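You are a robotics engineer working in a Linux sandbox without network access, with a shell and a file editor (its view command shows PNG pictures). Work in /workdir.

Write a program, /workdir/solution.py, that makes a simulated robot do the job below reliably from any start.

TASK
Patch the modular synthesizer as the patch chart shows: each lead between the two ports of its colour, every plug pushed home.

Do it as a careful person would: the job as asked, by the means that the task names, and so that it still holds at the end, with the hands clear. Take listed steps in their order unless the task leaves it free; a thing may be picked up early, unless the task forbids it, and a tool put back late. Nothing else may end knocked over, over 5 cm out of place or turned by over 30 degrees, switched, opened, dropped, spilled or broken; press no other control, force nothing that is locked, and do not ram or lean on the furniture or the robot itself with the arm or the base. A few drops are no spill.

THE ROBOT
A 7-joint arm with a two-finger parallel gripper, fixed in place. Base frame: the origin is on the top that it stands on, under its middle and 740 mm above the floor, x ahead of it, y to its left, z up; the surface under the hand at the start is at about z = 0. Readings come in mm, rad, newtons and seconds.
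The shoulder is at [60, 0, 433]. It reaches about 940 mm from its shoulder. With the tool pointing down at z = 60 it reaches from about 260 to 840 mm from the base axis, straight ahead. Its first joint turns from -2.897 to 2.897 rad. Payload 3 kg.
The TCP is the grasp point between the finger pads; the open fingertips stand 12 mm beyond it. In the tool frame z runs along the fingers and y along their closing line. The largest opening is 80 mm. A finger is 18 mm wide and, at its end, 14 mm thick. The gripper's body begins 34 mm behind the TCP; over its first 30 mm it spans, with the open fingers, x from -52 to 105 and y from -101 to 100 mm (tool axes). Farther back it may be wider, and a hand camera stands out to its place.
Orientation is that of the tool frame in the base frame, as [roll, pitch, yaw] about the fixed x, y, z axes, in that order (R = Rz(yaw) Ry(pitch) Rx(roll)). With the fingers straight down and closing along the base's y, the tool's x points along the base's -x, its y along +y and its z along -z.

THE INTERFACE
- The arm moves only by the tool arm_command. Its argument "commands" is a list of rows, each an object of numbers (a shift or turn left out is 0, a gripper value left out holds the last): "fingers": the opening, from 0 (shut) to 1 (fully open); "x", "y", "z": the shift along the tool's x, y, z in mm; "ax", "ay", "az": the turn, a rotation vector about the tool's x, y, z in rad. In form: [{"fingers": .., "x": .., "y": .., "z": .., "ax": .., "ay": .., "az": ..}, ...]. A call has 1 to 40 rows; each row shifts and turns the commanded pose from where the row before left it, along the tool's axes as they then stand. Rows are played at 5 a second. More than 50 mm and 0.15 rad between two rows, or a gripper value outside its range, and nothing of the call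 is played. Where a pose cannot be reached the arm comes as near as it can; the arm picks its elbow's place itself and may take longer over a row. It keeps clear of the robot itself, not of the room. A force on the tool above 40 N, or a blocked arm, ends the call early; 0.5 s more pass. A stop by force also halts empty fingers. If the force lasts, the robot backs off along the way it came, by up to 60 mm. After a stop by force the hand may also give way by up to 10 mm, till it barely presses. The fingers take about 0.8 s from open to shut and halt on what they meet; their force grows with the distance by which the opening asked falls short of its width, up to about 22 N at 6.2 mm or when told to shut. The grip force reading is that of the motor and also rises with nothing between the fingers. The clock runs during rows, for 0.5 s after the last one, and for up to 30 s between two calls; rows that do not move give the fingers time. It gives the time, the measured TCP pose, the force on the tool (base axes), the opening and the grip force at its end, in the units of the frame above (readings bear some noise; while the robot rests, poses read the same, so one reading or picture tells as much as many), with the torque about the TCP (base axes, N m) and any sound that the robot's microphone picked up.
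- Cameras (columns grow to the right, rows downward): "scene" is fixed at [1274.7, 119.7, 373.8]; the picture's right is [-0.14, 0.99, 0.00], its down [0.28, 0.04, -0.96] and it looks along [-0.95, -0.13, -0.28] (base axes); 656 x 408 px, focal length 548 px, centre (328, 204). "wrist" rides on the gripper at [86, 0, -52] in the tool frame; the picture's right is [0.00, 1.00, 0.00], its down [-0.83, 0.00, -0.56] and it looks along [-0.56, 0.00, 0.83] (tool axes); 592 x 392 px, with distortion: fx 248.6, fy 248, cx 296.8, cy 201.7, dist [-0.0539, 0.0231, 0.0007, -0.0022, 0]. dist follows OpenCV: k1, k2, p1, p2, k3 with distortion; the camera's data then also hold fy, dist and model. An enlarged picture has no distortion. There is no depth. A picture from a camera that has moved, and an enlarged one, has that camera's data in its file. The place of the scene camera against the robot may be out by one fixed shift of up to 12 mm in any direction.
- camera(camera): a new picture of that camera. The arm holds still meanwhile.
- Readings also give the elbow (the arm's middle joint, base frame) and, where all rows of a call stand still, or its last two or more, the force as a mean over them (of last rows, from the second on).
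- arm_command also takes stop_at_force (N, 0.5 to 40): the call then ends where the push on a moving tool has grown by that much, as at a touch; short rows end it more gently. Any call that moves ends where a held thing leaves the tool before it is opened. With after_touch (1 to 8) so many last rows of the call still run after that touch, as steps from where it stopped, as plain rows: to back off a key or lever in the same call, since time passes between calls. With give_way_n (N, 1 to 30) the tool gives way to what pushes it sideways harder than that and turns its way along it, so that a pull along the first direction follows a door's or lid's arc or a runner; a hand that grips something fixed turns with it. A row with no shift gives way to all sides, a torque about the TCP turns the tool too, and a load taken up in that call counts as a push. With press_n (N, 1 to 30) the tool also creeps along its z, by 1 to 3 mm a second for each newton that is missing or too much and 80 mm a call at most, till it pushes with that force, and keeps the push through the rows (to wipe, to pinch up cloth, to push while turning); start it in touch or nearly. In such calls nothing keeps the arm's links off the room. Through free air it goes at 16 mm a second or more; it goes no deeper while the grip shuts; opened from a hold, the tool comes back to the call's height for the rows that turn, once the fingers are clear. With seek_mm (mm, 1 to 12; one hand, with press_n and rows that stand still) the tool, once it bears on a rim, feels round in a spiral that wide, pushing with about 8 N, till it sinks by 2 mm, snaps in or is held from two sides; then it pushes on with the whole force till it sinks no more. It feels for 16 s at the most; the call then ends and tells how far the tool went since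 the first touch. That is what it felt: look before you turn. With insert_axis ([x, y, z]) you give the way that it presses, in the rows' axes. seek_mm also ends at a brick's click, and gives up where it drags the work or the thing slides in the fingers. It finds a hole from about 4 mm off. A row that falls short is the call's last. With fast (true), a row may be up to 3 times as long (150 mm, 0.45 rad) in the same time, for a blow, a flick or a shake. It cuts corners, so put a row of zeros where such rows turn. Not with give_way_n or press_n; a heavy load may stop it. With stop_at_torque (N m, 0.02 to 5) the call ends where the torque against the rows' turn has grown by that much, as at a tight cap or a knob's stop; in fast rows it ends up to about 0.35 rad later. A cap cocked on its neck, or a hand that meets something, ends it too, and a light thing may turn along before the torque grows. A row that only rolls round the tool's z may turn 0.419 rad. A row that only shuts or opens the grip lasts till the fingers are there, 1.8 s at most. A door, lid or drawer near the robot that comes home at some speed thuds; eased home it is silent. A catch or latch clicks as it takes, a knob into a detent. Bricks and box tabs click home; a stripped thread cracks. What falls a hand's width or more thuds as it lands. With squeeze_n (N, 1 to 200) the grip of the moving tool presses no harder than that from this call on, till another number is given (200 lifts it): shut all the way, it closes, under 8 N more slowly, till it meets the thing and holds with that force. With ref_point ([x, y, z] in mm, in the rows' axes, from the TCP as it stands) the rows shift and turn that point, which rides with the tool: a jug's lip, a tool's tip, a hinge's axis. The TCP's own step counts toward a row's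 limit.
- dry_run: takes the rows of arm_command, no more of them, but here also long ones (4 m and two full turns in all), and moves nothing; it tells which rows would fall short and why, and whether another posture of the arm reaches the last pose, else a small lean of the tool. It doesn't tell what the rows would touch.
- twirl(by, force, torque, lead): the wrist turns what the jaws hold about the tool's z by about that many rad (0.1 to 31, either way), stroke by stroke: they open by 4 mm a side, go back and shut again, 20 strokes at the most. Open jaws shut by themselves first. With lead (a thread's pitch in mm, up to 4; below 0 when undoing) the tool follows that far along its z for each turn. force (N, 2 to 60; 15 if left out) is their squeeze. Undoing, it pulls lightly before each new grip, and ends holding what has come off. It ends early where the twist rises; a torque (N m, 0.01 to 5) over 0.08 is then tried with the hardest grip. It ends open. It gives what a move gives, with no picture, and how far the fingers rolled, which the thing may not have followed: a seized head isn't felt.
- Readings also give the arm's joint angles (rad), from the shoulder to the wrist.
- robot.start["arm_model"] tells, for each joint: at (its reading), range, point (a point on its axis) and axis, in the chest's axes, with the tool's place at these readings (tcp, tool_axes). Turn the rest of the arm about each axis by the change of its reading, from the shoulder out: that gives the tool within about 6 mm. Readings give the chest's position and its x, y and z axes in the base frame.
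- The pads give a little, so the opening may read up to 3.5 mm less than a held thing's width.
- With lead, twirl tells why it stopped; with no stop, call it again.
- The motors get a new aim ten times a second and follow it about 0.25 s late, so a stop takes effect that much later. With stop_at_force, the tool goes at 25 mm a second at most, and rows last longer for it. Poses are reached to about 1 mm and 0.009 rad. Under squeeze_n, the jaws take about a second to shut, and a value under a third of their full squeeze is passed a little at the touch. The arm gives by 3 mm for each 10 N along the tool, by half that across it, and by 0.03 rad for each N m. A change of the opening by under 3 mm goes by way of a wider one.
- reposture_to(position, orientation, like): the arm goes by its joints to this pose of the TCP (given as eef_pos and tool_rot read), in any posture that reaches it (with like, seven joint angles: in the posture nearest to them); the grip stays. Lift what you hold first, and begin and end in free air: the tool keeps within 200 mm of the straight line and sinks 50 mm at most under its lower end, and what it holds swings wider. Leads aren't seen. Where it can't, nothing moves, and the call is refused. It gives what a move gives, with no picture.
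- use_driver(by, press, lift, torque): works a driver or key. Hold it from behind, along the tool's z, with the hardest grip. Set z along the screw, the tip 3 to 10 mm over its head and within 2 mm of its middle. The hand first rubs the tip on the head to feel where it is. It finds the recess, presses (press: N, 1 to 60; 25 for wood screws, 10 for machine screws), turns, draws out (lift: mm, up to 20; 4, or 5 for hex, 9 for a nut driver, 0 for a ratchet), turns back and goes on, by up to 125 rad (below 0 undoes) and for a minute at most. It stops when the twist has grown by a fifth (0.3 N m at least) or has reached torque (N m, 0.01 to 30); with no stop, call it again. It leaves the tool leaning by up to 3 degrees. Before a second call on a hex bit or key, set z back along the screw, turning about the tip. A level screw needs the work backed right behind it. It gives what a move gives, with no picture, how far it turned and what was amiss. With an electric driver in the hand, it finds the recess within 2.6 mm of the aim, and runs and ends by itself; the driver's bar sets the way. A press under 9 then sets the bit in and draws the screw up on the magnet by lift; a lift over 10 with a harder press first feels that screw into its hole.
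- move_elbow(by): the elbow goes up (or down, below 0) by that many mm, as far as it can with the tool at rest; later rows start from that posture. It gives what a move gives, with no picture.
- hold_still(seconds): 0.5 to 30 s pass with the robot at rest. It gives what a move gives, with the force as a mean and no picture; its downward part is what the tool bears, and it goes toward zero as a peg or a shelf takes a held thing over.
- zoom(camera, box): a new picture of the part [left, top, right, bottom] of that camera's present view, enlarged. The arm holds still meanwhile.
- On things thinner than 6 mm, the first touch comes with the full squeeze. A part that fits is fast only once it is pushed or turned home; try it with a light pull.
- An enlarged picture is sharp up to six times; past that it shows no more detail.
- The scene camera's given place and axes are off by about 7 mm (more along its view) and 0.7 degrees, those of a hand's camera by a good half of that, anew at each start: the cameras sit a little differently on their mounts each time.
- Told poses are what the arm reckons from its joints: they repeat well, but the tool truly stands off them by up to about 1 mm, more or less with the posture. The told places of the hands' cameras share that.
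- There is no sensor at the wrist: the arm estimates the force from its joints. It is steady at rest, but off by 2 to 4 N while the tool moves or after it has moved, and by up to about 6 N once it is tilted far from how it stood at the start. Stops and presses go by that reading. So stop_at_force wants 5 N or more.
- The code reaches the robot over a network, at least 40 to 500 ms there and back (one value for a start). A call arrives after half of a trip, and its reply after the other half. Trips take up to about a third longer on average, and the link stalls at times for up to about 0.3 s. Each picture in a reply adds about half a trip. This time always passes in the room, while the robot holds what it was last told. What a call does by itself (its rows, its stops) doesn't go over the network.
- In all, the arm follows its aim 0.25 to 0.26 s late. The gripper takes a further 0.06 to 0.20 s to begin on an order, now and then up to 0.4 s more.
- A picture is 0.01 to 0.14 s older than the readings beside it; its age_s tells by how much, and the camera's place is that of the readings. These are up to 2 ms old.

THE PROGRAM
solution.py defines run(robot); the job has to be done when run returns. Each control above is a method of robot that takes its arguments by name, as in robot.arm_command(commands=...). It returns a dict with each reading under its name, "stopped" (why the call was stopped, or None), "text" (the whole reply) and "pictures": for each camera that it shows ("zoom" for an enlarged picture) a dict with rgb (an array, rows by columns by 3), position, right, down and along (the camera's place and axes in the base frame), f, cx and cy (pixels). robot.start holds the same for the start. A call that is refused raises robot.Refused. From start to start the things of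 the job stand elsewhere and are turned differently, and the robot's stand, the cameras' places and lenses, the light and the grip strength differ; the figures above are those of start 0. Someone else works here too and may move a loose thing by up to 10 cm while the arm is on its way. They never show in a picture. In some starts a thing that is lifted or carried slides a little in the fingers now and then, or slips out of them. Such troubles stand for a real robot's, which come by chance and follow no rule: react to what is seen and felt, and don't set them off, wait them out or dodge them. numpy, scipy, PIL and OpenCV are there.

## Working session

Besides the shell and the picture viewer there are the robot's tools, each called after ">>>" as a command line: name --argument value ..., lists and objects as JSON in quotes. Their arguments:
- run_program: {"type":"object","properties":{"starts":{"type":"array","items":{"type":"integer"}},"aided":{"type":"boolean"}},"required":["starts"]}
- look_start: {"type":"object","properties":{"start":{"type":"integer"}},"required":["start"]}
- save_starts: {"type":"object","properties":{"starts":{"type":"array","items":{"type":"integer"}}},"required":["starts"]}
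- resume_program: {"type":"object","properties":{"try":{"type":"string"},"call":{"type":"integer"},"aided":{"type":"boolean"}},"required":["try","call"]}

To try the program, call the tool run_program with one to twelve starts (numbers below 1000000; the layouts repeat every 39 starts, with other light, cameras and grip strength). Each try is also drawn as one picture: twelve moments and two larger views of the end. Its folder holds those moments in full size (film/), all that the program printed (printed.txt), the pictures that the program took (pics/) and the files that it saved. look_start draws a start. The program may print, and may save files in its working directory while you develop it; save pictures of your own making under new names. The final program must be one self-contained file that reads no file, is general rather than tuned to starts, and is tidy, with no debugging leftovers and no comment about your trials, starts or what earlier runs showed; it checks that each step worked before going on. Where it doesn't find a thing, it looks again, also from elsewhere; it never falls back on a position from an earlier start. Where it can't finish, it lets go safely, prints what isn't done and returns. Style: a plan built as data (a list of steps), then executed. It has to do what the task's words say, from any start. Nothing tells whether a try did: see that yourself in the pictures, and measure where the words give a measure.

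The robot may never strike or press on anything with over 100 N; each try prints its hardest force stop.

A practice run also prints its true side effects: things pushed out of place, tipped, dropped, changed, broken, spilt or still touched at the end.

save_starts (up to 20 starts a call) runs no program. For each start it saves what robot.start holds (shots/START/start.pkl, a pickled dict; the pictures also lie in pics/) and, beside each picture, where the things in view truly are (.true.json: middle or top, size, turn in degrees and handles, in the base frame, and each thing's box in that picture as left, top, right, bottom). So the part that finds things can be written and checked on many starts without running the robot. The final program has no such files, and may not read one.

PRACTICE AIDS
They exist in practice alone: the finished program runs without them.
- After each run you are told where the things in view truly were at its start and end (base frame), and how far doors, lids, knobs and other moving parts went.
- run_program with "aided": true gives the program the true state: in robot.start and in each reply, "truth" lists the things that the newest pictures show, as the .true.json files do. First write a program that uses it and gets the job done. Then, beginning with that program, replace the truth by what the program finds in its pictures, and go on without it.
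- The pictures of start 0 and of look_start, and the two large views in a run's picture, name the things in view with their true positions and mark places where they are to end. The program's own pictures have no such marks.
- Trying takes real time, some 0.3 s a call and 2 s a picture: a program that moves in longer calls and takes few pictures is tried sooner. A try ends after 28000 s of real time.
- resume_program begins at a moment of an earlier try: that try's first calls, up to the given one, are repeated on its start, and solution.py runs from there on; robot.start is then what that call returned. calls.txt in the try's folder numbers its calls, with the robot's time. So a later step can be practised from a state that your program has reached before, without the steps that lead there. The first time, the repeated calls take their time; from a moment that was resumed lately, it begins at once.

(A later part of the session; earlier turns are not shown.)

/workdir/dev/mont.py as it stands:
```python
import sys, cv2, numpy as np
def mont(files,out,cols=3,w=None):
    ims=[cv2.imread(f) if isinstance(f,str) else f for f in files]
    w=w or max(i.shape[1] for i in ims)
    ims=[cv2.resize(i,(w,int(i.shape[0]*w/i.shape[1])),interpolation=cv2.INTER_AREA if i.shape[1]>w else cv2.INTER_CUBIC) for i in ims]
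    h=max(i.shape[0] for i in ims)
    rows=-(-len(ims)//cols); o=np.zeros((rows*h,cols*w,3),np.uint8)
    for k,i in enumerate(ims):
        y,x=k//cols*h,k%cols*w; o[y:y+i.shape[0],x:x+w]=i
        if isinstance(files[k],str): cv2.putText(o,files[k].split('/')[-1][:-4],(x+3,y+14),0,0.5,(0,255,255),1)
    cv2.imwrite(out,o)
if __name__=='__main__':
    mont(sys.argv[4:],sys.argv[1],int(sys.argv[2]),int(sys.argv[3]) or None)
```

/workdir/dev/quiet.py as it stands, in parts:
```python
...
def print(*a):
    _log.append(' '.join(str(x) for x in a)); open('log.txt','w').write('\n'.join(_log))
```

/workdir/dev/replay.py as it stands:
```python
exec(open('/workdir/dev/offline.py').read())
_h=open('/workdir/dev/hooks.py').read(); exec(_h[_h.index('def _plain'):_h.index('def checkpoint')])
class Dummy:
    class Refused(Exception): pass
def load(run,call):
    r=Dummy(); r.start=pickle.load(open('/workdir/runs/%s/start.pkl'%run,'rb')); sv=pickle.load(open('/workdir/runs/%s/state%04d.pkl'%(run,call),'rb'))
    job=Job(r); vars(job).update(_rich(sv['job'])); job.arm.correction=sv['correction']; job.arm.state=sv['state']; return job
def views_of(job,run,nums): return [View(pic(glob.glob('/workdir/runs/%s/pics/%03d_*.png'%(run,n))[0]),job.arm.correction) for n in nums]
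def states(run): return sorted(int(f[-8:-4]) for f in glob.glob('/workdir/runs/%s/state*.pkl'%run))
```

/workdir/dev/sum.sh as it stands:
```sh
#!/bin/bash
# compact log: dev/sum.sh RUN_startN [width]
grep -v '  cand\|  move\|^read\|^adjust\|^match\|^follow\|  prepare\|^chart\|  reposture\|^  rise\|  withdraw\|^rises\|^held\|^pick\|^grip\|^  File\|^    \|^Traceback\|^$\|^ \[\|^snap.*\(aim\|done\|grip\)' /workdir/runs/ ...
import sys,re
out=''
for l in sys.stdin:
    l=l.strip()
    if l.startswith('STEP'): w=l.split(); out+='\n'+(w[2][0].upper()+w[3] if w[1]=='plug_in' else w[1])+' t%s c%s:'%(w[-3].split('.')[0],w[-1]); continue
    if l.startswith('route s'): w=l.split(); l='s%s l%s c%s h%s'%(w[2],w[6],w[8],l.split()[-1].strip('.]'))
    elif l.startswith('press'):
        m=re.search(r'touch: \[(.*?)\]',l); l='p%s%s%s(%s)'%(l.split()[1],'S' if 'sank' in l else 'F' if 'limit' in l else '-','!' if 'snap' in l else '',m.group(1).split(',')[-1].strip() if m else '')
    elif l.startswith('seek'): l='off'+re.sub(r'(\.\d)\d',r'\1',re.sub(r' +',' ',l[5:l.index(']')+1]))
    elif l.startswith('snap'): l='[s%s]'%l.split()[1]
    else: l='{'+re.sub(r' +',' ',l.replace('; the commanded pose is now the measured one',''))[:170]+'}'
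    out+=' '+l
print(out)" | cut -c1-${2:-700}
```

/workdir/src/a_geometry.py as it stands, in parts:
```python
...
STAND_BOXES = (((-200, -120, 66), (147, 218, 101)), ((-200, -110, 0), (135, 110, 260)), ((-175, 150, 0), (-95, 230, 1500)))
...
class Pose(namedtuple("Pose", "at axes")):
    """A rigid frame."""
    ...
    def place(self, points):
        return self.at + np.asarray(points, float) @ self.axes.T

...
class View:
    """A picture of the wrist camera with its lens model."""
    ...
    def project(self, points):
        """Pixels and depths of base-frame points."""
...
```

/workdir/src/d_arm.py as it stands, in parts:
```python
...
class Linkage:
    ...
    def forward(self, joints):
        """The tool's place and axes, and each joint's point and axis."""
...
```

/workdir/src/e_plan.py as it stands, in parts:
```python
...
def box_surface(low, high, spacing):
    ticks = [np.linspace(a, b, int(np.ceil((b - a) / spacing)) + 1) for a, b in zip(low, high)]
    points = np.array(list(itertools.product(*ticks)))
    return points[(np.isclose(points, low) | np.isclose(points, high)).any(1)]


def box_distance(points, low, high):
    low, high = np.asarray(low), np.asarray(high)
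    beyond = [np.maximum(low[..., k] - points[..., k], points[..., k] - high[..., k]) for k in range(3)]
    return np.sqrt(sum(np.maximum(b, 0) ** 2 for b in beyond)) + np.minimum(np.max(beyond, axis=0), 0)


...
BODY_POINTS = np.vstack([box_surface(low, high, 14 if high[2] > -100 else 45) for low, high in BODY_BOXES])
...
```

```bash
cd /workdir; dev/sum.sh 025_start19 200; dev/sum.sh 025_start50 200; dev/sum.sh 025_start15 200
```

```text
survey t0 c0:
P5B t27 c23: s43 l40 c4.6 h28 p11S!(-5.9) off[ 0.3 -1.3 1.0]
P3B t93 c54: s54 l160 c4.3 h28 p11S!(-5.5) off[-0.0 0.8 1.0]
O4B t145 c80: s43 l30 c7.7 h28 p11S(-6.7) p18S!(-1.1) off[ 0.3 -1.0 2.1]
O5F t205 c108: s54 l-180 c5.4 h28 p11S!(-12.8) off[-0.2 2.8 1.6]
B2B t255 c132: s40 l-10 c7.9 h28 {refused [-0.38 -0.35 0.01 2.74 0.83 1.27 0.73] [-1.92 0.97 1.92 2.55 -0.97 1.25 -3.28] it found no way there; nothing moved} {TROUBLE the way to the jack is out of re
B2B t310 c157: s40 l-10 c11.7 h28 {refused [-0.3 -0.24 -0.05 2.62 0.67 1.38 0.63] [-1.76 0.89 1.79 2.38 -0.95 1.22 -3.33] it found no way there; nothing moved} {TROUBLE the way to the jack is out of r
B2B t359 c180: s-54 l80 c12.3 h28 p11S(-9.1) p18-(-0.4) off[-1.5 -0.3 5.1] {stands [-0.03 -0.61 5.17] [ 0.05 -0. -1. ]} p22S!(-4.4)
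B4F t449 c214: {SETBACK the purple lead lay over the jack} [s10]
B4F t465 c225: {SETBACK the purple lead lay over the jack} [s11]
B4F t479 c237: {SETBACK the purple lead lay over the jack} [s12]
B4F t494 c249: {SETBACK the purple lead lay over the jack} [s13]
B4F t508 c261: {SETBACK the purple lead lay over the jack} [s14]
B4F t522 c273: {SETBACK the purple lead lay over the jack} [s15] {RuntimeError: dev limit} {real time 1061.468}

survey t0 c0:
P5B t38 c23: s43 l40 c4.8 h28 p11S!(-6.2) off[ 0.7 -0.5 -0.4]
P3B t115 c52: s54 l160 c1.6 h28 p11S!(-5.6) off[ 0.2 -0.5 -0.2]
O4B t178 c78: s43 l20 c8.1 h28 p11S!(-4.8) off[ 0.3 -0.4 1.7]
O5F t253 c105: s54 l170 c6.1 h28 p11S!(-6.1) off[-0.0 1.6 0.0]
B2B t327 c129: s43 l-10 c5.4 h28 {refused [-0.12 -0.35 -0.24 2.73 0.76 1.21 0.79] [-1.88 0.98 1.89 2.53 -0.98 1.27 -3.28] it found no way there; nothing moved} {TROUBLE the way to the jack is out of r
B2B t396 c154: s43 l-10 c8.0 h28 {refused [-0.02 -0.33 -0.35 2.67 0.3 1.53 0.43] [-1.73 0.91 1.77 2.36 -0.96 1.24 -3.33] it found no way there; nothing moved} {TROUBLE the way to the jack is out of re
B2B t453 c177: s43 l-10 c14.8 h28 {refused [ 0.14 -0.28 -0.37 2.6 0.12 1.59 0.24] [-1.73 0.91 1.77 2.36 -0.96 1.24 -3.33] it found no way there; nothing moved} {TROUBLE the way to the jack is out of r
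B2B t511 c200: s-54 l20 c8.5 h28 p11S!(-5.8) off[ 0.3 -0.2 1.0]
B4F t587 c229: s-72 l-180 c3.5 h28 p11S!(-12.4) off[-0.0 -0.0 0.3]
Y1B t654 c255: s43 l-10 c6.4 h28 {STOP stopped in row 3: the force on the tool changed by as much as was asked; the commanded pos [285.2 14.5 36.8] left [-1.32 3.69 -8.72] [-1.0, 0.4, 1.6]} {STOP stop
Y1B t704 c273: s48 l20 c10.9 h28 {STOP stopped in row 3: the force on the tool changed by as much as was asked; the commanded pos [285.2 15.4 36.8] left [-1.16 3.62 -8.89] [-0.6, 0.8, 3.9]} {STOP stop
Y1B t756 c291: s40 l-10 c14.8 h28 {STOP stopped in row 3: the force on the tool changed by as much as was asked; the commanded pos [265.4 3.5 34.3] left [-0.69 4.05 -6.58] [-0.3, -0.3, 1.7]} {STOP sto
Y1B t812 c309: s48 l20 c16.9 h28 {STOP stopped in row 3: the force on the tool changed by as much as was asked; the commanded pos [286.7 16.1 37.2] left [-2.61 3.4 -9.26] [-1.3, 0.9, 2.3]} {STOP stopp
Y1B t867 c327: s40 l-10 c21.7 h28 {STOP stopped in row 3: the force on the tool changed by as much as was asked; the commanded pos [286.1 14. 36.6] left [-1.52 4.23 -8.97] [-0.9, 0.2, 3.1]} {STOP stop
Y1B t924 c345: s-54 l20 c17.1 h28 {STOP stopped in row 3: the force on the tool changed by as much as was asked; the commanded pos [284.7 17.9 37. ] left [-1.28 2.41 -8.97] [0.2, 2.5, 1.5]} {STOP stop

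survey t0 c0:
P5B t28 c23: s43 l40 c3.5 h28 p11S!(-12.9) off[ 1.0 -0.0 0.5]
P3B t94 c54: s54 l150 c5.4 h28 p11S!(-5.7) off[-0.1 -0.1 0.4]
O4B t163 c80: s40 l30 c6.7 h28 p11S!(-11.7) off[0.8 0.2 1.6]
O5F t219 c107: s-84 l-180 c4.8 h28 p11S!(-5.5) off[-0.0 0.8 -0.1]
B2B t276 c131: s43 l30 c3.1 h28 p11S!(-12.0) off[ 0.6 -0.3 0.7]
B4F t330 c158: s54 l150 c2.6 h28 p11S!(-4.8) off[-0.1 -0.1 1.3]
Y1B t392 c184: s48 l30 c4.0 h28 p11S!(-5.8) off[ 0.3 -0.4 0.1]
Y3F t453 c211: s54 l150 c2.9 h28 p11S!(-5.9) off[0.2 0.2 0.6]
G0B t510 c237: s43 l20 c3.4 h28 p11S!(-12.7) off[-0.1 -0.7 0.2]
G2F t576 c268: s-72 l-180 c4.0 h28 p11S!(-5.6) off[-0.2 0.0 0.5]
R0F t636 c292: s43 l80 c5.2 h28 p11S!(-4.5) off[-0.5 0.4 1.1]
R1F t706 c321: s-84 l-180 c6.9 h28 p11S!(-6.7) off[ 0.0 -0.3 1.9]
inspect t764 c345: {real time 1563.176}
```

```bash
cd /workdir; awk '/STEP plug_in yellow 1B/,/STEP plug_in yellow 3F/' runs/027_start19/log.txt | grep -v '  cand\|^rises\|^  rise' | cut -c1-250; sed -n '64,100p' runs/027_start19/calls.txt | cut -c1-150; ls runs/027_start19/pics | head -50 | tr '\n' ' '
```

```text
STEP plug_in yellow 1B 590.0 call 278
  prepare 0.885 [1.11 1.12 1.23] 14
  move [488. -87. 350.] 22 miss 1.2 F 1 [-0.87  0.02  0.38  2.33  0.75  1.35  0.7 ] dq 0.07
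  move [488. -87. 172.] 4 miss 0.9 F 2 [-0.89  0.48  0.42  2.3   0.72  1.    0.52] dq 0.06
  move [ 404. -141.  186.] 3 miss 1.0 F 2 [-1.06  0.46  0.32  2.34  0.65  1.27  0.37] dq 0.01
  move [321. -85. 172.] 3 miss 1.0 F 2 [-1.02  0.22  0.33  2.72  0.73  0.99  0.25] dq 0.02
  move [321. -85. 350.] 4 miss 1.3 F 3 [-1.05 -0.41  0.32  2.74  0.68  1.52  0.49] dq 0.02
follow 0.864
route slant 40 skew 12 lean -10 cost 9.4 grip 4.5 n 134 via [  38. -166.   74.] [  7. -29.  28.]
  prepare inf [3.07 3.2  5.87] 5
  reposture [ 0.06 -0.45 -0.3   2.76  0.18  1.61  0.36] [-0.01  0.01  0.01 -0.    0.01 -0.   -0.01] None [0.28 0.25 0.  ]
  move [267. -20.  91.] 6 miss 1.6 F 2 [-0.11  0.48 -0.3   2.76  1.1   0.94 -0.16] dq 0.03
pick yellow [-242.74  -74.09  -40.55] [ 0.01  1.   -0.02] refit [ 0.15  0.09 -0.78] [1. 1. 1. 1.] held [ 4.15  0.   22.38]
  move [262.   3.  40.] 3 miss 0.8 F 1 [-0.12  0.67 -0.18  2.68  1.29  0.88 -0.3 ] dq 0.01
STOP stopped in row 3: the force on the tool changed by as much as was asked; the commanded pos [261.    5.5  33.9] left [ 0.18  2.72 -6.65] [-0.4, -1.7, -0.7]
STOP stopped in row 3: the force on the tool changed by as much as was asked; the commanded pos [261.5   5.9  31.3] left [-0.32  2.32 -4.05] [-1.2, -1.6, -1.4]
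SETBACK something lay in the hand's way to the yellow plug
snap 4 setback
  withdraw 0 1.889
  move [277. -66. 225.] 13 miss 0.8 F 1 [-0.14 -0.1  -0.54  2.86  0.52  1.12  0.3 ] dq 0.04
  move [328. -26. 350.] 5 miss 1.6 F 2 [-0.09 -0.46 -0.43  2.78  0.47  1.36  0.71] dq 0.02
STEP plug_in yellow 1B 634.9 call 296
  prepare 1.2 [1.84 1.91 1.93] 18
  move [355. -33. 350.] 2 miss 1.1 F 2 [-0.11 -0.45 -0.43  2.79  0.59  1.25  0.78] dq 0.01
  move [332. -21. 172.] 4 miss 0.9 F 1 [ 0.01  0.19 -0.46  2.78  1.07  1.06  0.15] dq 0.03
  move [410. -77. 186.] 3 miss 0.8 F 2 [-0.13  0.43 -0.46  2.43  1.    1.42  0.19] dq 0.01
  move [489. -23. 172.] 3 miss 0.4 F 2 [ 0.03  0.43 -0.36  2.36  1.13  1.17  0.35] dq 0.01
  move [489. -23. 350.] 4 miss 0.7 F 2 [ 0.06 -0.06 -0.41  2.43  0.82  1.25  0.77] dq 0.02
follow 0.88
route slant 40 skew 0 lean -10 cost 13.9 grip 2.0 n 277 via [  10. -151.   74.] [  2. -30.  73.]
  prepare 3.894 [4.75  inf  inf] 1
  move [277.   4. 350.] 6 miss 1.1 F 2 [ 0.07 -0.47 -0.39  2.77  0.24  1.54  0.46] dq 0.03
  move [261. -20.  92.] 6 miss 1.0 F 3 [-0.04  0.47 -0.39  2.82  1.3   0.96 -0.21] dq 0.05
pick yellow [-242.49  -74.04  -40.55] [-0.01  1.   -0.04] refit [ 0.73 -0.01  0.67] [1.   1.   0.96 1.  ] held [ 4.15  0.   22.38]
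  move [261.   2.  39.] 3 miss 0.5 F 1 [-0.07  0.71 -0.29  2.71  1.49  1.02 -0.35] dq 0.02
  move [261.   8.  27.] 3 miss 1.1 F 2 [-0.07  0.76 -0.26  2.68  1.54  1.02 -0.37] dq 0.00
grip 9.6 [-0.19  0.78  0.54]
  move [277.   4. 350.] 13 miss 1.3 F 2 [ 0.06 -0.45 -0.37  2.76  0.24  1.54  0.46] dq 0.05
  prepare inf [2.   4.52  inf] 2
  reposture [ 1.23 -1.21 -1.19  2.63 -1.07  1.43 -2.97] [-0.02  0.05  0.    0.01  0.02 -0.05 -0.01] None [ 0.35  0.63 -0.5 ]
  move [432. -21. 224.] 8 miss 1.5 F 0 [ 1.85 -0.8  -1.67  2.55 -1.33  1.58 -3.39] dq 0.01
  move [424. 130. 160.] 14 miss 0.8 F 3 [ 2.46 -0.98 -1.92  2.33 -1.28  1.64 -3.08] dq 0.01
held [-0.52 -0.25  1.14] 1.146 0.596
  move [424. 129.  96.] 6 miss 0.9 F 2 [ 2.54 -1.09 -2.07  2.28 -1.38  1.59 -3.04] dq 0.01
  move [424. 129.  92.] 1 miss 0.6 F 1 [ 2.56 -1.09 -2.08  2.27 -1.39  1.59 -3.03] dq 0.00
press 11 4.5 stopped in row 3: it sank and bears again, or is held from two sides; the commanded pose is now the measured one ['the tool went since the first touch: [0.2, 0.3, -5.5]', 'heard: snap'] 9.6 [0.2, -0.3, 2.0]
seek [-0.34 -1.14  0.34] True bias [0.07 0.07 0.  ]
  withdraw 0 1.504
  move [430. 158. 225.] 9 miss 0.5 F 1 [ 2.47 -0.94 -1.78  2.27 -1.14  1.76 -3.1 ] dq 0.01
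  move [424. 129. 350.] 6 miss 0.7 F 1 [ 1.7  -1.25 -1.22  2.59 -1.11  1.47 -3.34] dq 0.01
snap 5 done
STEP plug_in yellow 3F 704.0 call 323
64 102.4 s arm_command
65 114.7 s arm_command
66 116.6 s arm_command
67 116.7 s camera
68 118.1 s arm_command
69 119.3 s arm_command
70 120.3 s arm_command
71 125.4 s arm_command
72 125.4 s zoom
73 126.6 s arm_command
74 127.4 s arm_command
75 132.3 s arm_command
76 133.9 s arm_command
77 134.8 s arm_command
78 143.0 s arm_command
79 145.0 s arm_command
80 145.1 s zoom
81 149.9 s arm_command
82 151.4 s arm_command
83 151.5 s camera
84 152.7 s arm_command
85 152.7 s camera
86 153.9 s arm_command
87 154.0 s camera
88 155.6 s arm_command
89 165.6 s arm_command
90 167.8 s arm_command
91 167.8 s camera
92 169.9 s arm_command
93 171.1 s arm_command
94 172.2 s arm_command
95 176.1 s arm_command
96 180.1 s reposture_to
97 181.8 s arm_command
98 185.4 s arm_command
99 185.4 s zoom
100 186.7 s arm_command
255_wrist.json 255_wrist.png 257_wrist.json 257_wrist.png 259_wrist.json 259_wrist.png 267_zoom.json 267_zoom.png 273_wrist.json 273_wrist.png 275_wrist.json 275_wrist.png 277_wrist.json 277_wrist.png 280_wrist.json 280_wrist.png 287_zoom.json 287_zoom.png 294_wrist.json 294_wrist.png 296_wrist.json 296_wrist.png 298_wrist.json 298_wrist.png 300_wrist.json 300_wrist.png 304_wrist.json 304_wrist.png 310_zoom.json 310_zoom.png 318_zoom.json 318_zoom.png 322_wrist.json 322_wrist.png 324_wrist.json 324_wrist.png 326_wrist.json 326_wrist.png 330_wrist.json 330_wrist.png 334_zoom.json 334_zoom.png 341_wrist.json 341_wrist.png 343_wrist.json 343_wrist.png 345_wrist.json 345_wrist.png 349_wrist.json 349_wrist.png 
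```

View /workdir/runs/027_start19/s04_setback.png

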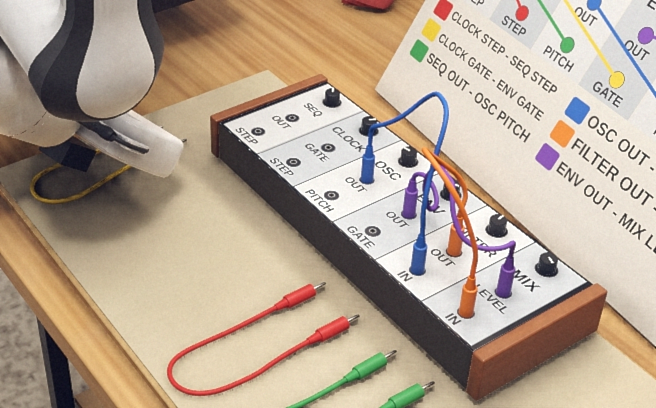

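```bash
cd /workdir; cat > dev/t24.py <<'E'
exec(open('/workdir/dev/replay.py').read())
job=load('027_start19',278); L=job.arm.linkage
pk=pickle.load(open('/workdir/runs/025_start19/start.pkl','rb'))
v=View(pk['pictures']['scene']); im=cv2.resize(v.rgb,None,fx=3,fy=3,interpolation=cv2.INTER_CUBIC)[:,:,::-1].copy()
for low,high in STAND_BOXES[:1]:
    for p in v.project(box_surface(np.array(low),np.array(high),400))[0]: cv2.circle(im,tuple(int(t) for t in (p+.5)*3),3,(0,255,0),-1)
for q,at in (([-0.12,0.67,-0.18,2.68,1.29,0.88,-0.3],[261,5.5,33.9]),([-0.07,0.76,-0.26,2.68,1.54,1.02,-0.37],[261,8,27])):
    a,ax,pts,d=L.forward(np.array([q])); h=Pose(np.array(at,float),ax[0]); P=h.place(BODY_POINTS)
    g=[box_distance(P,*b) for b in STAND_BOXES]; print(h.axes,[ (x.min().round(1),P[x.argmin()].round(),BODY_POINTS[x.argmin()]) for x in g],'lowest',P[P[:,2].argmin()])
    print(pts[0].round())
cv2.imwrite('/tmp/m.png',im[0:800,500:1700])
E
python3 dev/t24.py
```

```text
[[-0.13  0.98 -0.15]
 [ 0.65  0.2   0.74]
 [ 0.75  0.   -0.66]] [(np.float64(18.0), array([165., -29.,  73.]), array([  20., -101.,  -37.])), (np.float64(30.0), array([165., -29.,  73.]), array([  20., -101.,  -37.])), (np.float64(315.8), array([165., -29.,  73.]), array([  20., -101.,  -37.]))] lowest [257.91 -68.54  27.88]
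[[ 60.  -0. 433.]
 [ 60.  -0. 433.]
 [255. -24. 681.]
 [316. -46. 630.]
 [309. -89. 240.]
 [309. -89. 240.]
 [279. -70. 106.]]
[[ 0.02  1.    0.03]
 [ 0.64 -0.04  0.77]
 [ 0.77 -0.   -0.64]] [(np.float64(9.5), array([156., -85.,  67.]), array([ -31., -101., -100.])), (np.float64(21.5), array([156., -85.,  67.]), array([ -31., -101., -100.])), (np.float64(297.4), array([159.,  -4.,  66.]), array([  20., -101.,  -37.]))] lowest [276.31 -64.3   18.91]
[[  60.   -0.  433.]
 [  60.   -0.  433.]
 [ 277.  -15.  662.]
 [ 333.  -41.  607.]
 [ 289. -101.  221.]
 [ 289. -101.  221.]
 [ 258.  -69.   90.]]
```

View /tmp/m.png

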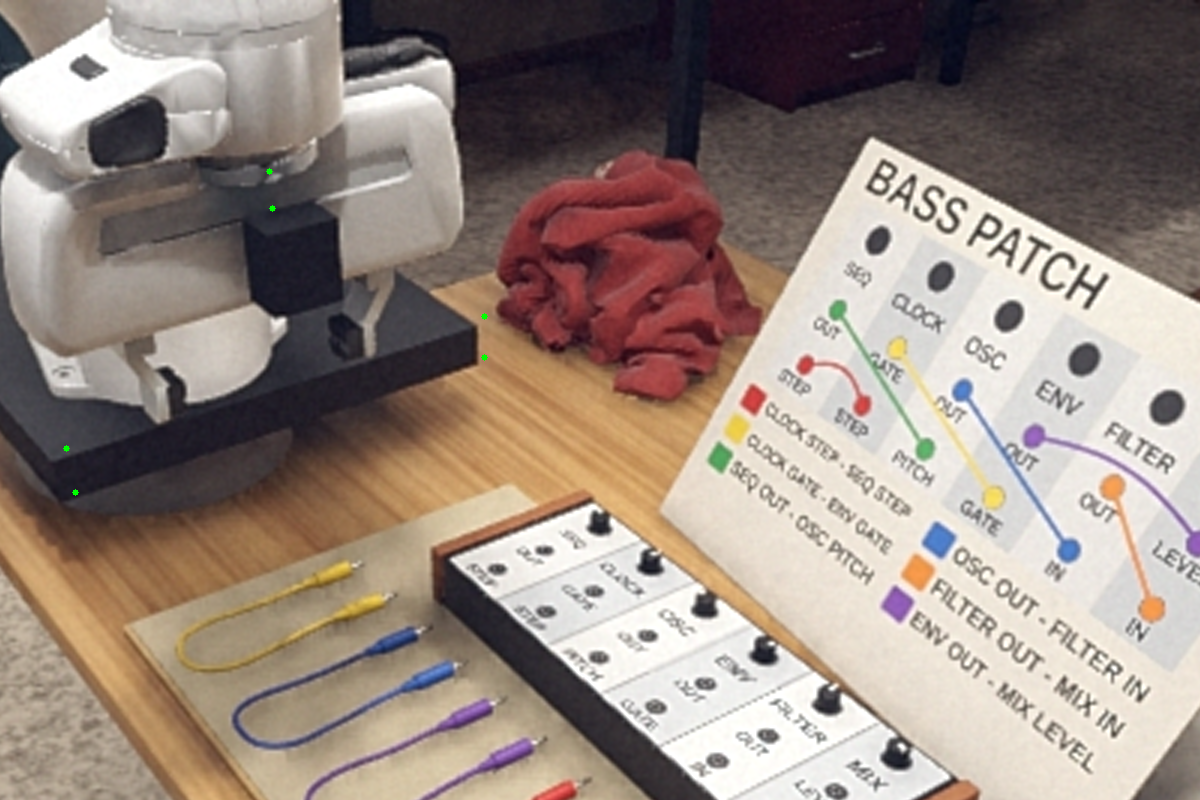

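```bash
cd /workdir; ls runs/027_start19/pics/*.png | sed 's/.*\///' | tr '\n' ' ' | cut -c1-1500; echo; grep -n 'camera\|zoom' runs/027_start19/calls.txt | sed -n '60,110p' | tr '\n' ';'
```

```text
255_wrist.png 257_wrist.png 259_wrist.png 267_zoom.png 273_wrist.png 275_wrist.png 277_wrist.png 280_wrist.png 287_zoom.png 294_wrist.png 296_wrist.png 298_wrist.png 300_wrist.png 304_wrist.png 310_zoom.png 318_zoom.png 322_wrist.png 324_wrist.png 326_wrist.png 330_wrist.png 334_zoom.png 341_wrist.png 343_wrist.png 345_wrist.png 349_wrist.png 358_zoom.png 367_zoom.png 370_wrist.png 372_wrist.png 374_wrist.png 376_wrist.png 380_wrist.png 386_zoom.png 394_zoom.png 397_wrist.png 399_wrist.png 401_wrist.png 403_wrist.png 405_wrist.png 410_wrist.png 418_zoom.png 426_zoom.png 430_wrist.png 432_wrist.png 434_wrist.png 438_wrist.png 443_zoom.png 452_zoom.png 455_wrist.png 457_wrist.png 459_wrist.png 461_wrist.png 463_wrist.png 467_wrist.png 476_zoom.png 485_zoom.png 488_wrist.png 490_wrist.png 492_wrist.png 497_wrist.png 501_zoom.png 507_wrist.png 509_wrist.png 511_wrist.png 517_wrist.png 519_wrist.png 521_wrist.png 523_zoom.png 527_wrist.png 529_wrist.png 532_wrist.png 536_wrist.png 538_wrist.png 540_wrist.png 542_wrist.png 546_wrist.png 550_wrist.png 552_zoom.png 556_wrist.png 558_wrist.png 560_wrist.png 564_wrist.png 566_wrist.png 568_wrist.png 570_zoom.png 575_wrist.png 577_wrist.png 579_wrist.png 583_wrist.png 585_wrist.png 587_wrist.png 589_wrist.png 595_wrist.png 597_wrist.png 599_wrist.png 601_zoom.png 605_wrist.png 607_wrist.png 609_wrist.png 613_wrist.png 615_wrist.png 617_wrist.png 619_wrist.png 621_zoom.png 

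236:236 501.6 s camera;238:238 502.8 s camera;240:240 504.1 s camera;242:242 505.4 s camera;249:249 529.5 s zoom;255:255 543.7 s camera;257:257 545.0 s camera;259:259 546.3 s camera;261:261 547.5 s camera;265:265 561.6 s camera;270:270 570.6 s zoom;278:278 590.1 s zoom;281:281 596.6 s camera;283:283 597.9 s camera;285:285 599.1 s camera;289:289 618.6 s camera;293:293 622.6 s zoom;299:299 637.4 s camera;301:301 638.6 s camera;303:303 640.7 s camera;307:307 664.4 s camera;315:315 683.3 s zoom;323:323 704.1 s zoom;326:326 712.1 s camera;328:328 713.5 s camera;330:330 714.8 s camera;332:332 716.8 s camera;336:336 734.5 s camera;341:341 743.4 s zoom;349:349 762.7 s zoom;352:352 768.0 s camera;354:354 769.2 s camera;356:356 770.6 s camera;358:358 771.9 s camera;360:360 773.1 s camera;364:364 798.1 s camera;372:372 817.5 s zoom;380:380 834.5 s zoom;383:383 841.7 s camera;385:385 843.1 s camera;387:387 844.4 s camera;391:391 863.8 s camera;396:396 872.8 s zoom;404:404 896.6 s zoom;407:407 900.1 s camera;409:409 901.3 s camera;411:411 903.3 s camera;413:413 905.4 s camera;415:415 906.6 s camera;419:419 935.0 s camera;427:427 955.4 s zoom;
```

```bash
cd /workdir; python3 dev/mont.py /tmp/m.png 2 800 runs/027_start19/pics/280_wrist.png runs/027_start19/pics/304_wrist.png runs/027_start19/pics/273_wrist.png runs/027_start19/pics/277_wrist.png; sed -n '72,82p' runs/027_start19/calls.txt >/dev/null; grep -n '^28[5-9] \|^29[0-6] ' runs/027_start19/calls.txt
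```

```text
285:285 599.1 s camera
286:286 600.7 s arm_command
287:287 616.8 s reposture_to
288:288 618.5 s arm_command
289:289 618.6 s camera
290:290 620.0 s arm_command
291:291 621.2 s arm_command
292:292 622.5 s arm_command
293:293 622.6 s zoom
294:294 623.6 s arm_command
295:295 633.4 s arm_command
296:296 634.9 s arm_command
```

View /tmp/m.png

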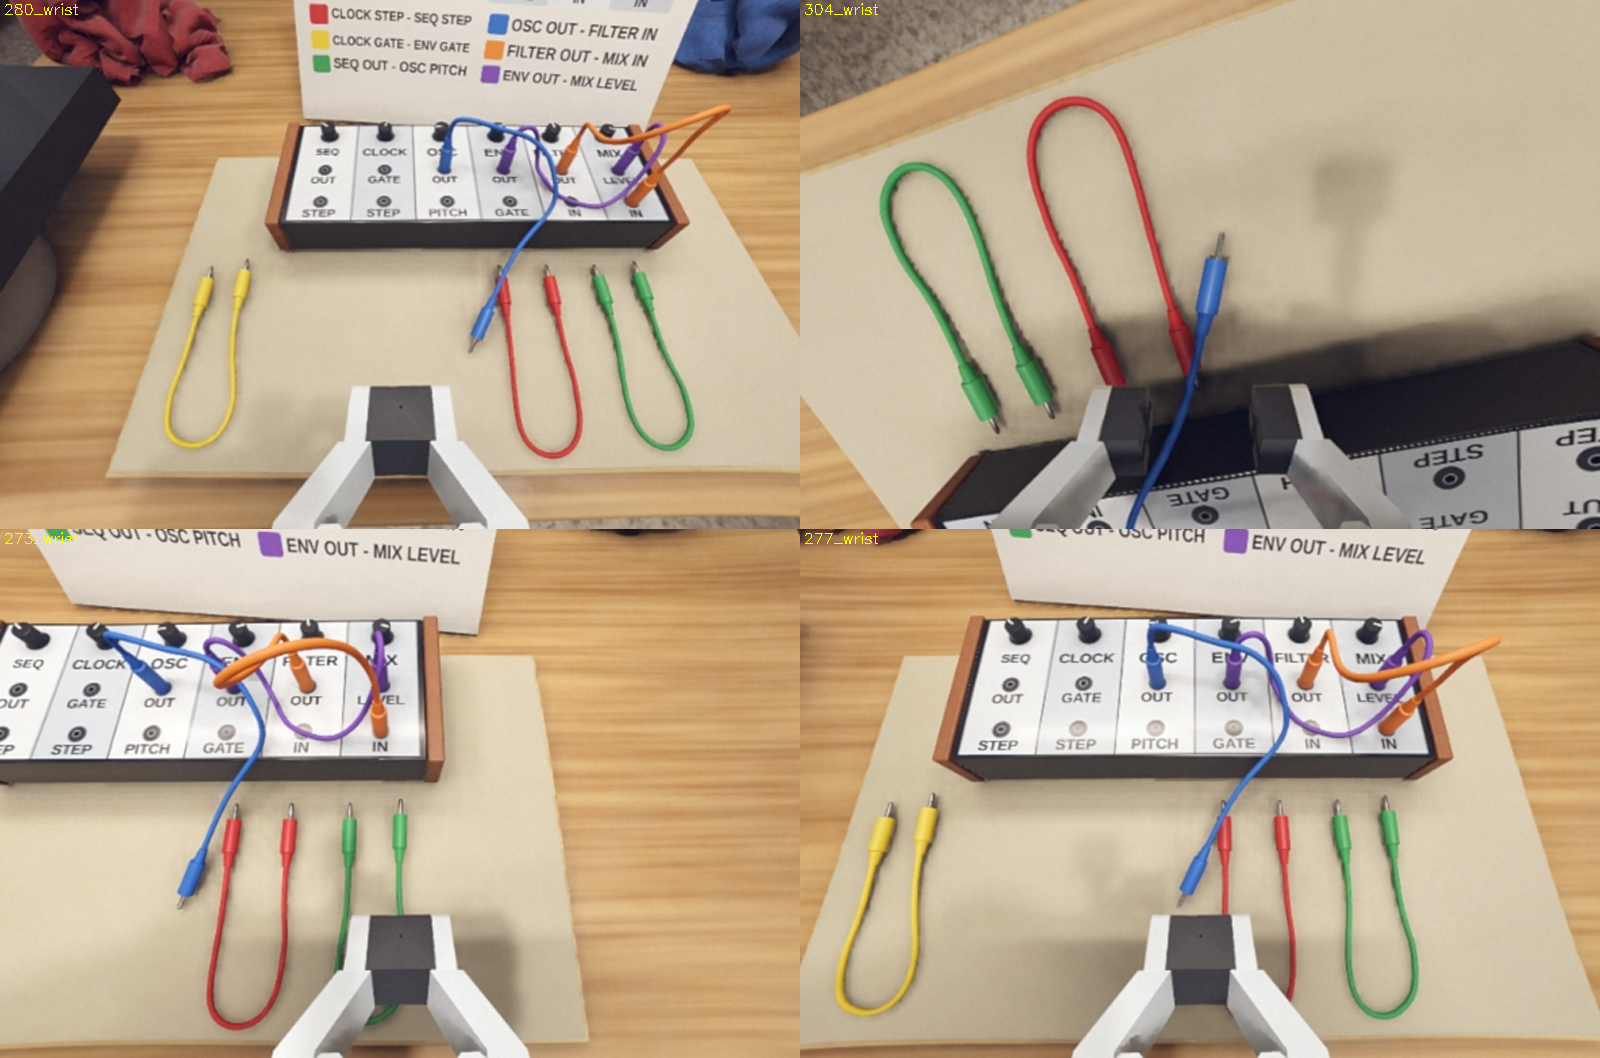

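```bash
cd /workdir; python3 dev/mont.py /tmp/m.png 2 800 runs/027_start19/pics/330_wrist.png runs/027_start19/pics/349_wrist.png; python3 - <<'E'
import pickle,glob
st=pickle.load(open('/workdir/runs/025_start19/start.pkl','rb')); print(st['text'][:1500]); print(st['arm_model'])
E
```

```text
clock: 0.0
eef_pos: [469.2, -122.3, 318.8]
tool_rot: [-3.141, 0.0, -3.14]
ft_force: [0.0, 0.0, 0.0]
wrist_torque: [0.0, 0.0, 0.0]
gripper_width: 80.1
gripper_force: 0.1
joint angles: [0.248, -0.215, -0.548, 2.599, -0.168, 0.733, -0.168]
elbow: [72.1, -41.0, 757.1]
chest position: [0.1, -0.2, 432.9]
chest axes: [[1.0, 0.0, 0.0], [0.0, 1.0, 0.0], [0.0, 0.0, 1.0]]
{'at': [0.24714, -0.21485, -0.54873, 2.59949, -0.16685, 0.73374, -0.16773], 'range': [[-2.86234, 2.86234], [-1.72788, 1.72788], [-2.86234, 2.86234], [0.10472, 3.03687], [-2.86234, 2.86234], [-0.57596, 3.12414], [-3.64774, 2.07694]], 'point': [[60.0, 0.0, 0.0], [60.0, 0.0, 0.0], [-5.3, -16.5, 308.8], [71.9, -41.4, 323.8], [382.6, -107.5, 92.9], [382.6, -107.5, 92.9], [469.4, -122.1, -14.2]], 'axis': [[0.0, 0.0, 1.0], [-0.2447, 0.9696, 0.0], [-0.2067, -0.0522, 0.977], [0.2853, 0.952, 0.1112], [0.6599, -0.111, -0.7431], [0.166, 0.9861, 0.0001], [-0.0005, 0.0002, -1.0]], 'slides': [False, False, False, False, False, False, False], 'tcp': [469.3, -122.1, -114.2], 'tool_axes': [[-1.0, -0.001, 0.0005], [-0.001, 1.0, 0.0002], [-0.0005, 0.0002, -1.0]]}
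```

View /tmp/m.png

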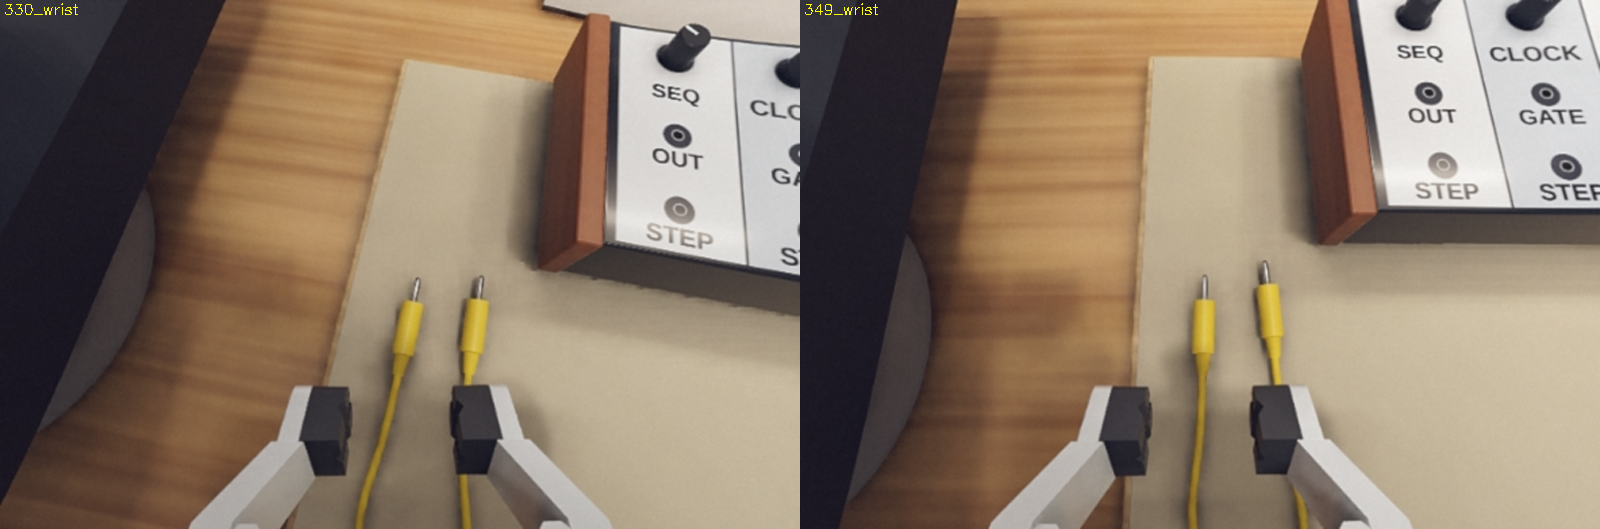

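```bash
cd /workdir; cat runs/02[2-7]_*/log.txt | grep '^grip' | awk '{print $2}' | sort -n | uniq -c | tr '\n' ';'; echo; grep -B3 -A12 '^grip [5-8]\.' runs/02[2-7]_*/log.txt | grep 'grip\|press\|SETBACK\|route' | cut -c1-170
```

```text
      1 8.6;     10 9.2;      2 9.3;     40 9.4;     28 9.5;     39 9.6;     22 9.7;     17 9.8;     43 9.9;      6 10.0;      7 10.1;      4 10.2;      1 10.3;
runs/027_start19/log.txt:grip 8.6 [-0.35 -0.14  0.66]
runs/027_start19/log.txt-SETBACK the fingers missed the red plug's barrel
```

```bash
cd /workdir; cat runs/02[3-7]_*/log.txt | grep '^route s' | awk '{printf "%d\n", $11}' | sort -n | uniq -c | tr '\n' ';'; echo; cat runs/02[3-7]_*/log.txt | grep '^route s' | awk '{printf "%d\n", $9}' | sort -n | uniq -c | tr '\n' ';'; echo; for f in runs/02[3-7]_*/log.txt; do awk -v f=$f '/^route s/{c=$11; r=$0} /^grip/{g=$2} /^STEP/{if(c>6) print f, r, g, s; c=0; s=""; g=""} /^SETBACK/{s=$0}' $f; done | cut -c1-220
```

```text
     26 0;     59 1;     42 2;     23 3;     13 4;      5 5;      4 6;      1 8;      1 22;
      2 1;     19 2;     38 3;     26 4;     30 5;     13 6;      9 7;     13 8;      2 9;      4 10;      3 11;      4 12;      1 13;      4 14;      1 16;      2 17;      1 21;      1 23;      1 38;
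runs/024_start11/log.txt route slant -54 skew 21 lean 20 cost 12.7 grip 8.8 n 89 via [ -19. -153.   74.] [ -4. -30.  28.] 9.6 
runs/024_start12/log.txt route slant -72 skew -0 lean 170 cost 7.9 grip 6.1 n 79 via [-15. -84.  50.] [ -5. -30.  28.] 9.5 
runs/025_start51/log.txt route slant 43 skew 0 lean 20 cost 8.6 grip 6.7 n 41 via [ -19. -153.   74.] [ -4. -30.  73.] 9.5 
runs/027_start19/log.txt route slant 54 skew -12 lean -170 cost 38.0 grip 22.3 n 362 via [ 75. -40.  50.] [ 26. -14.  73.] 8.6 SETBACK the fingers missed the red plug's barrel
```

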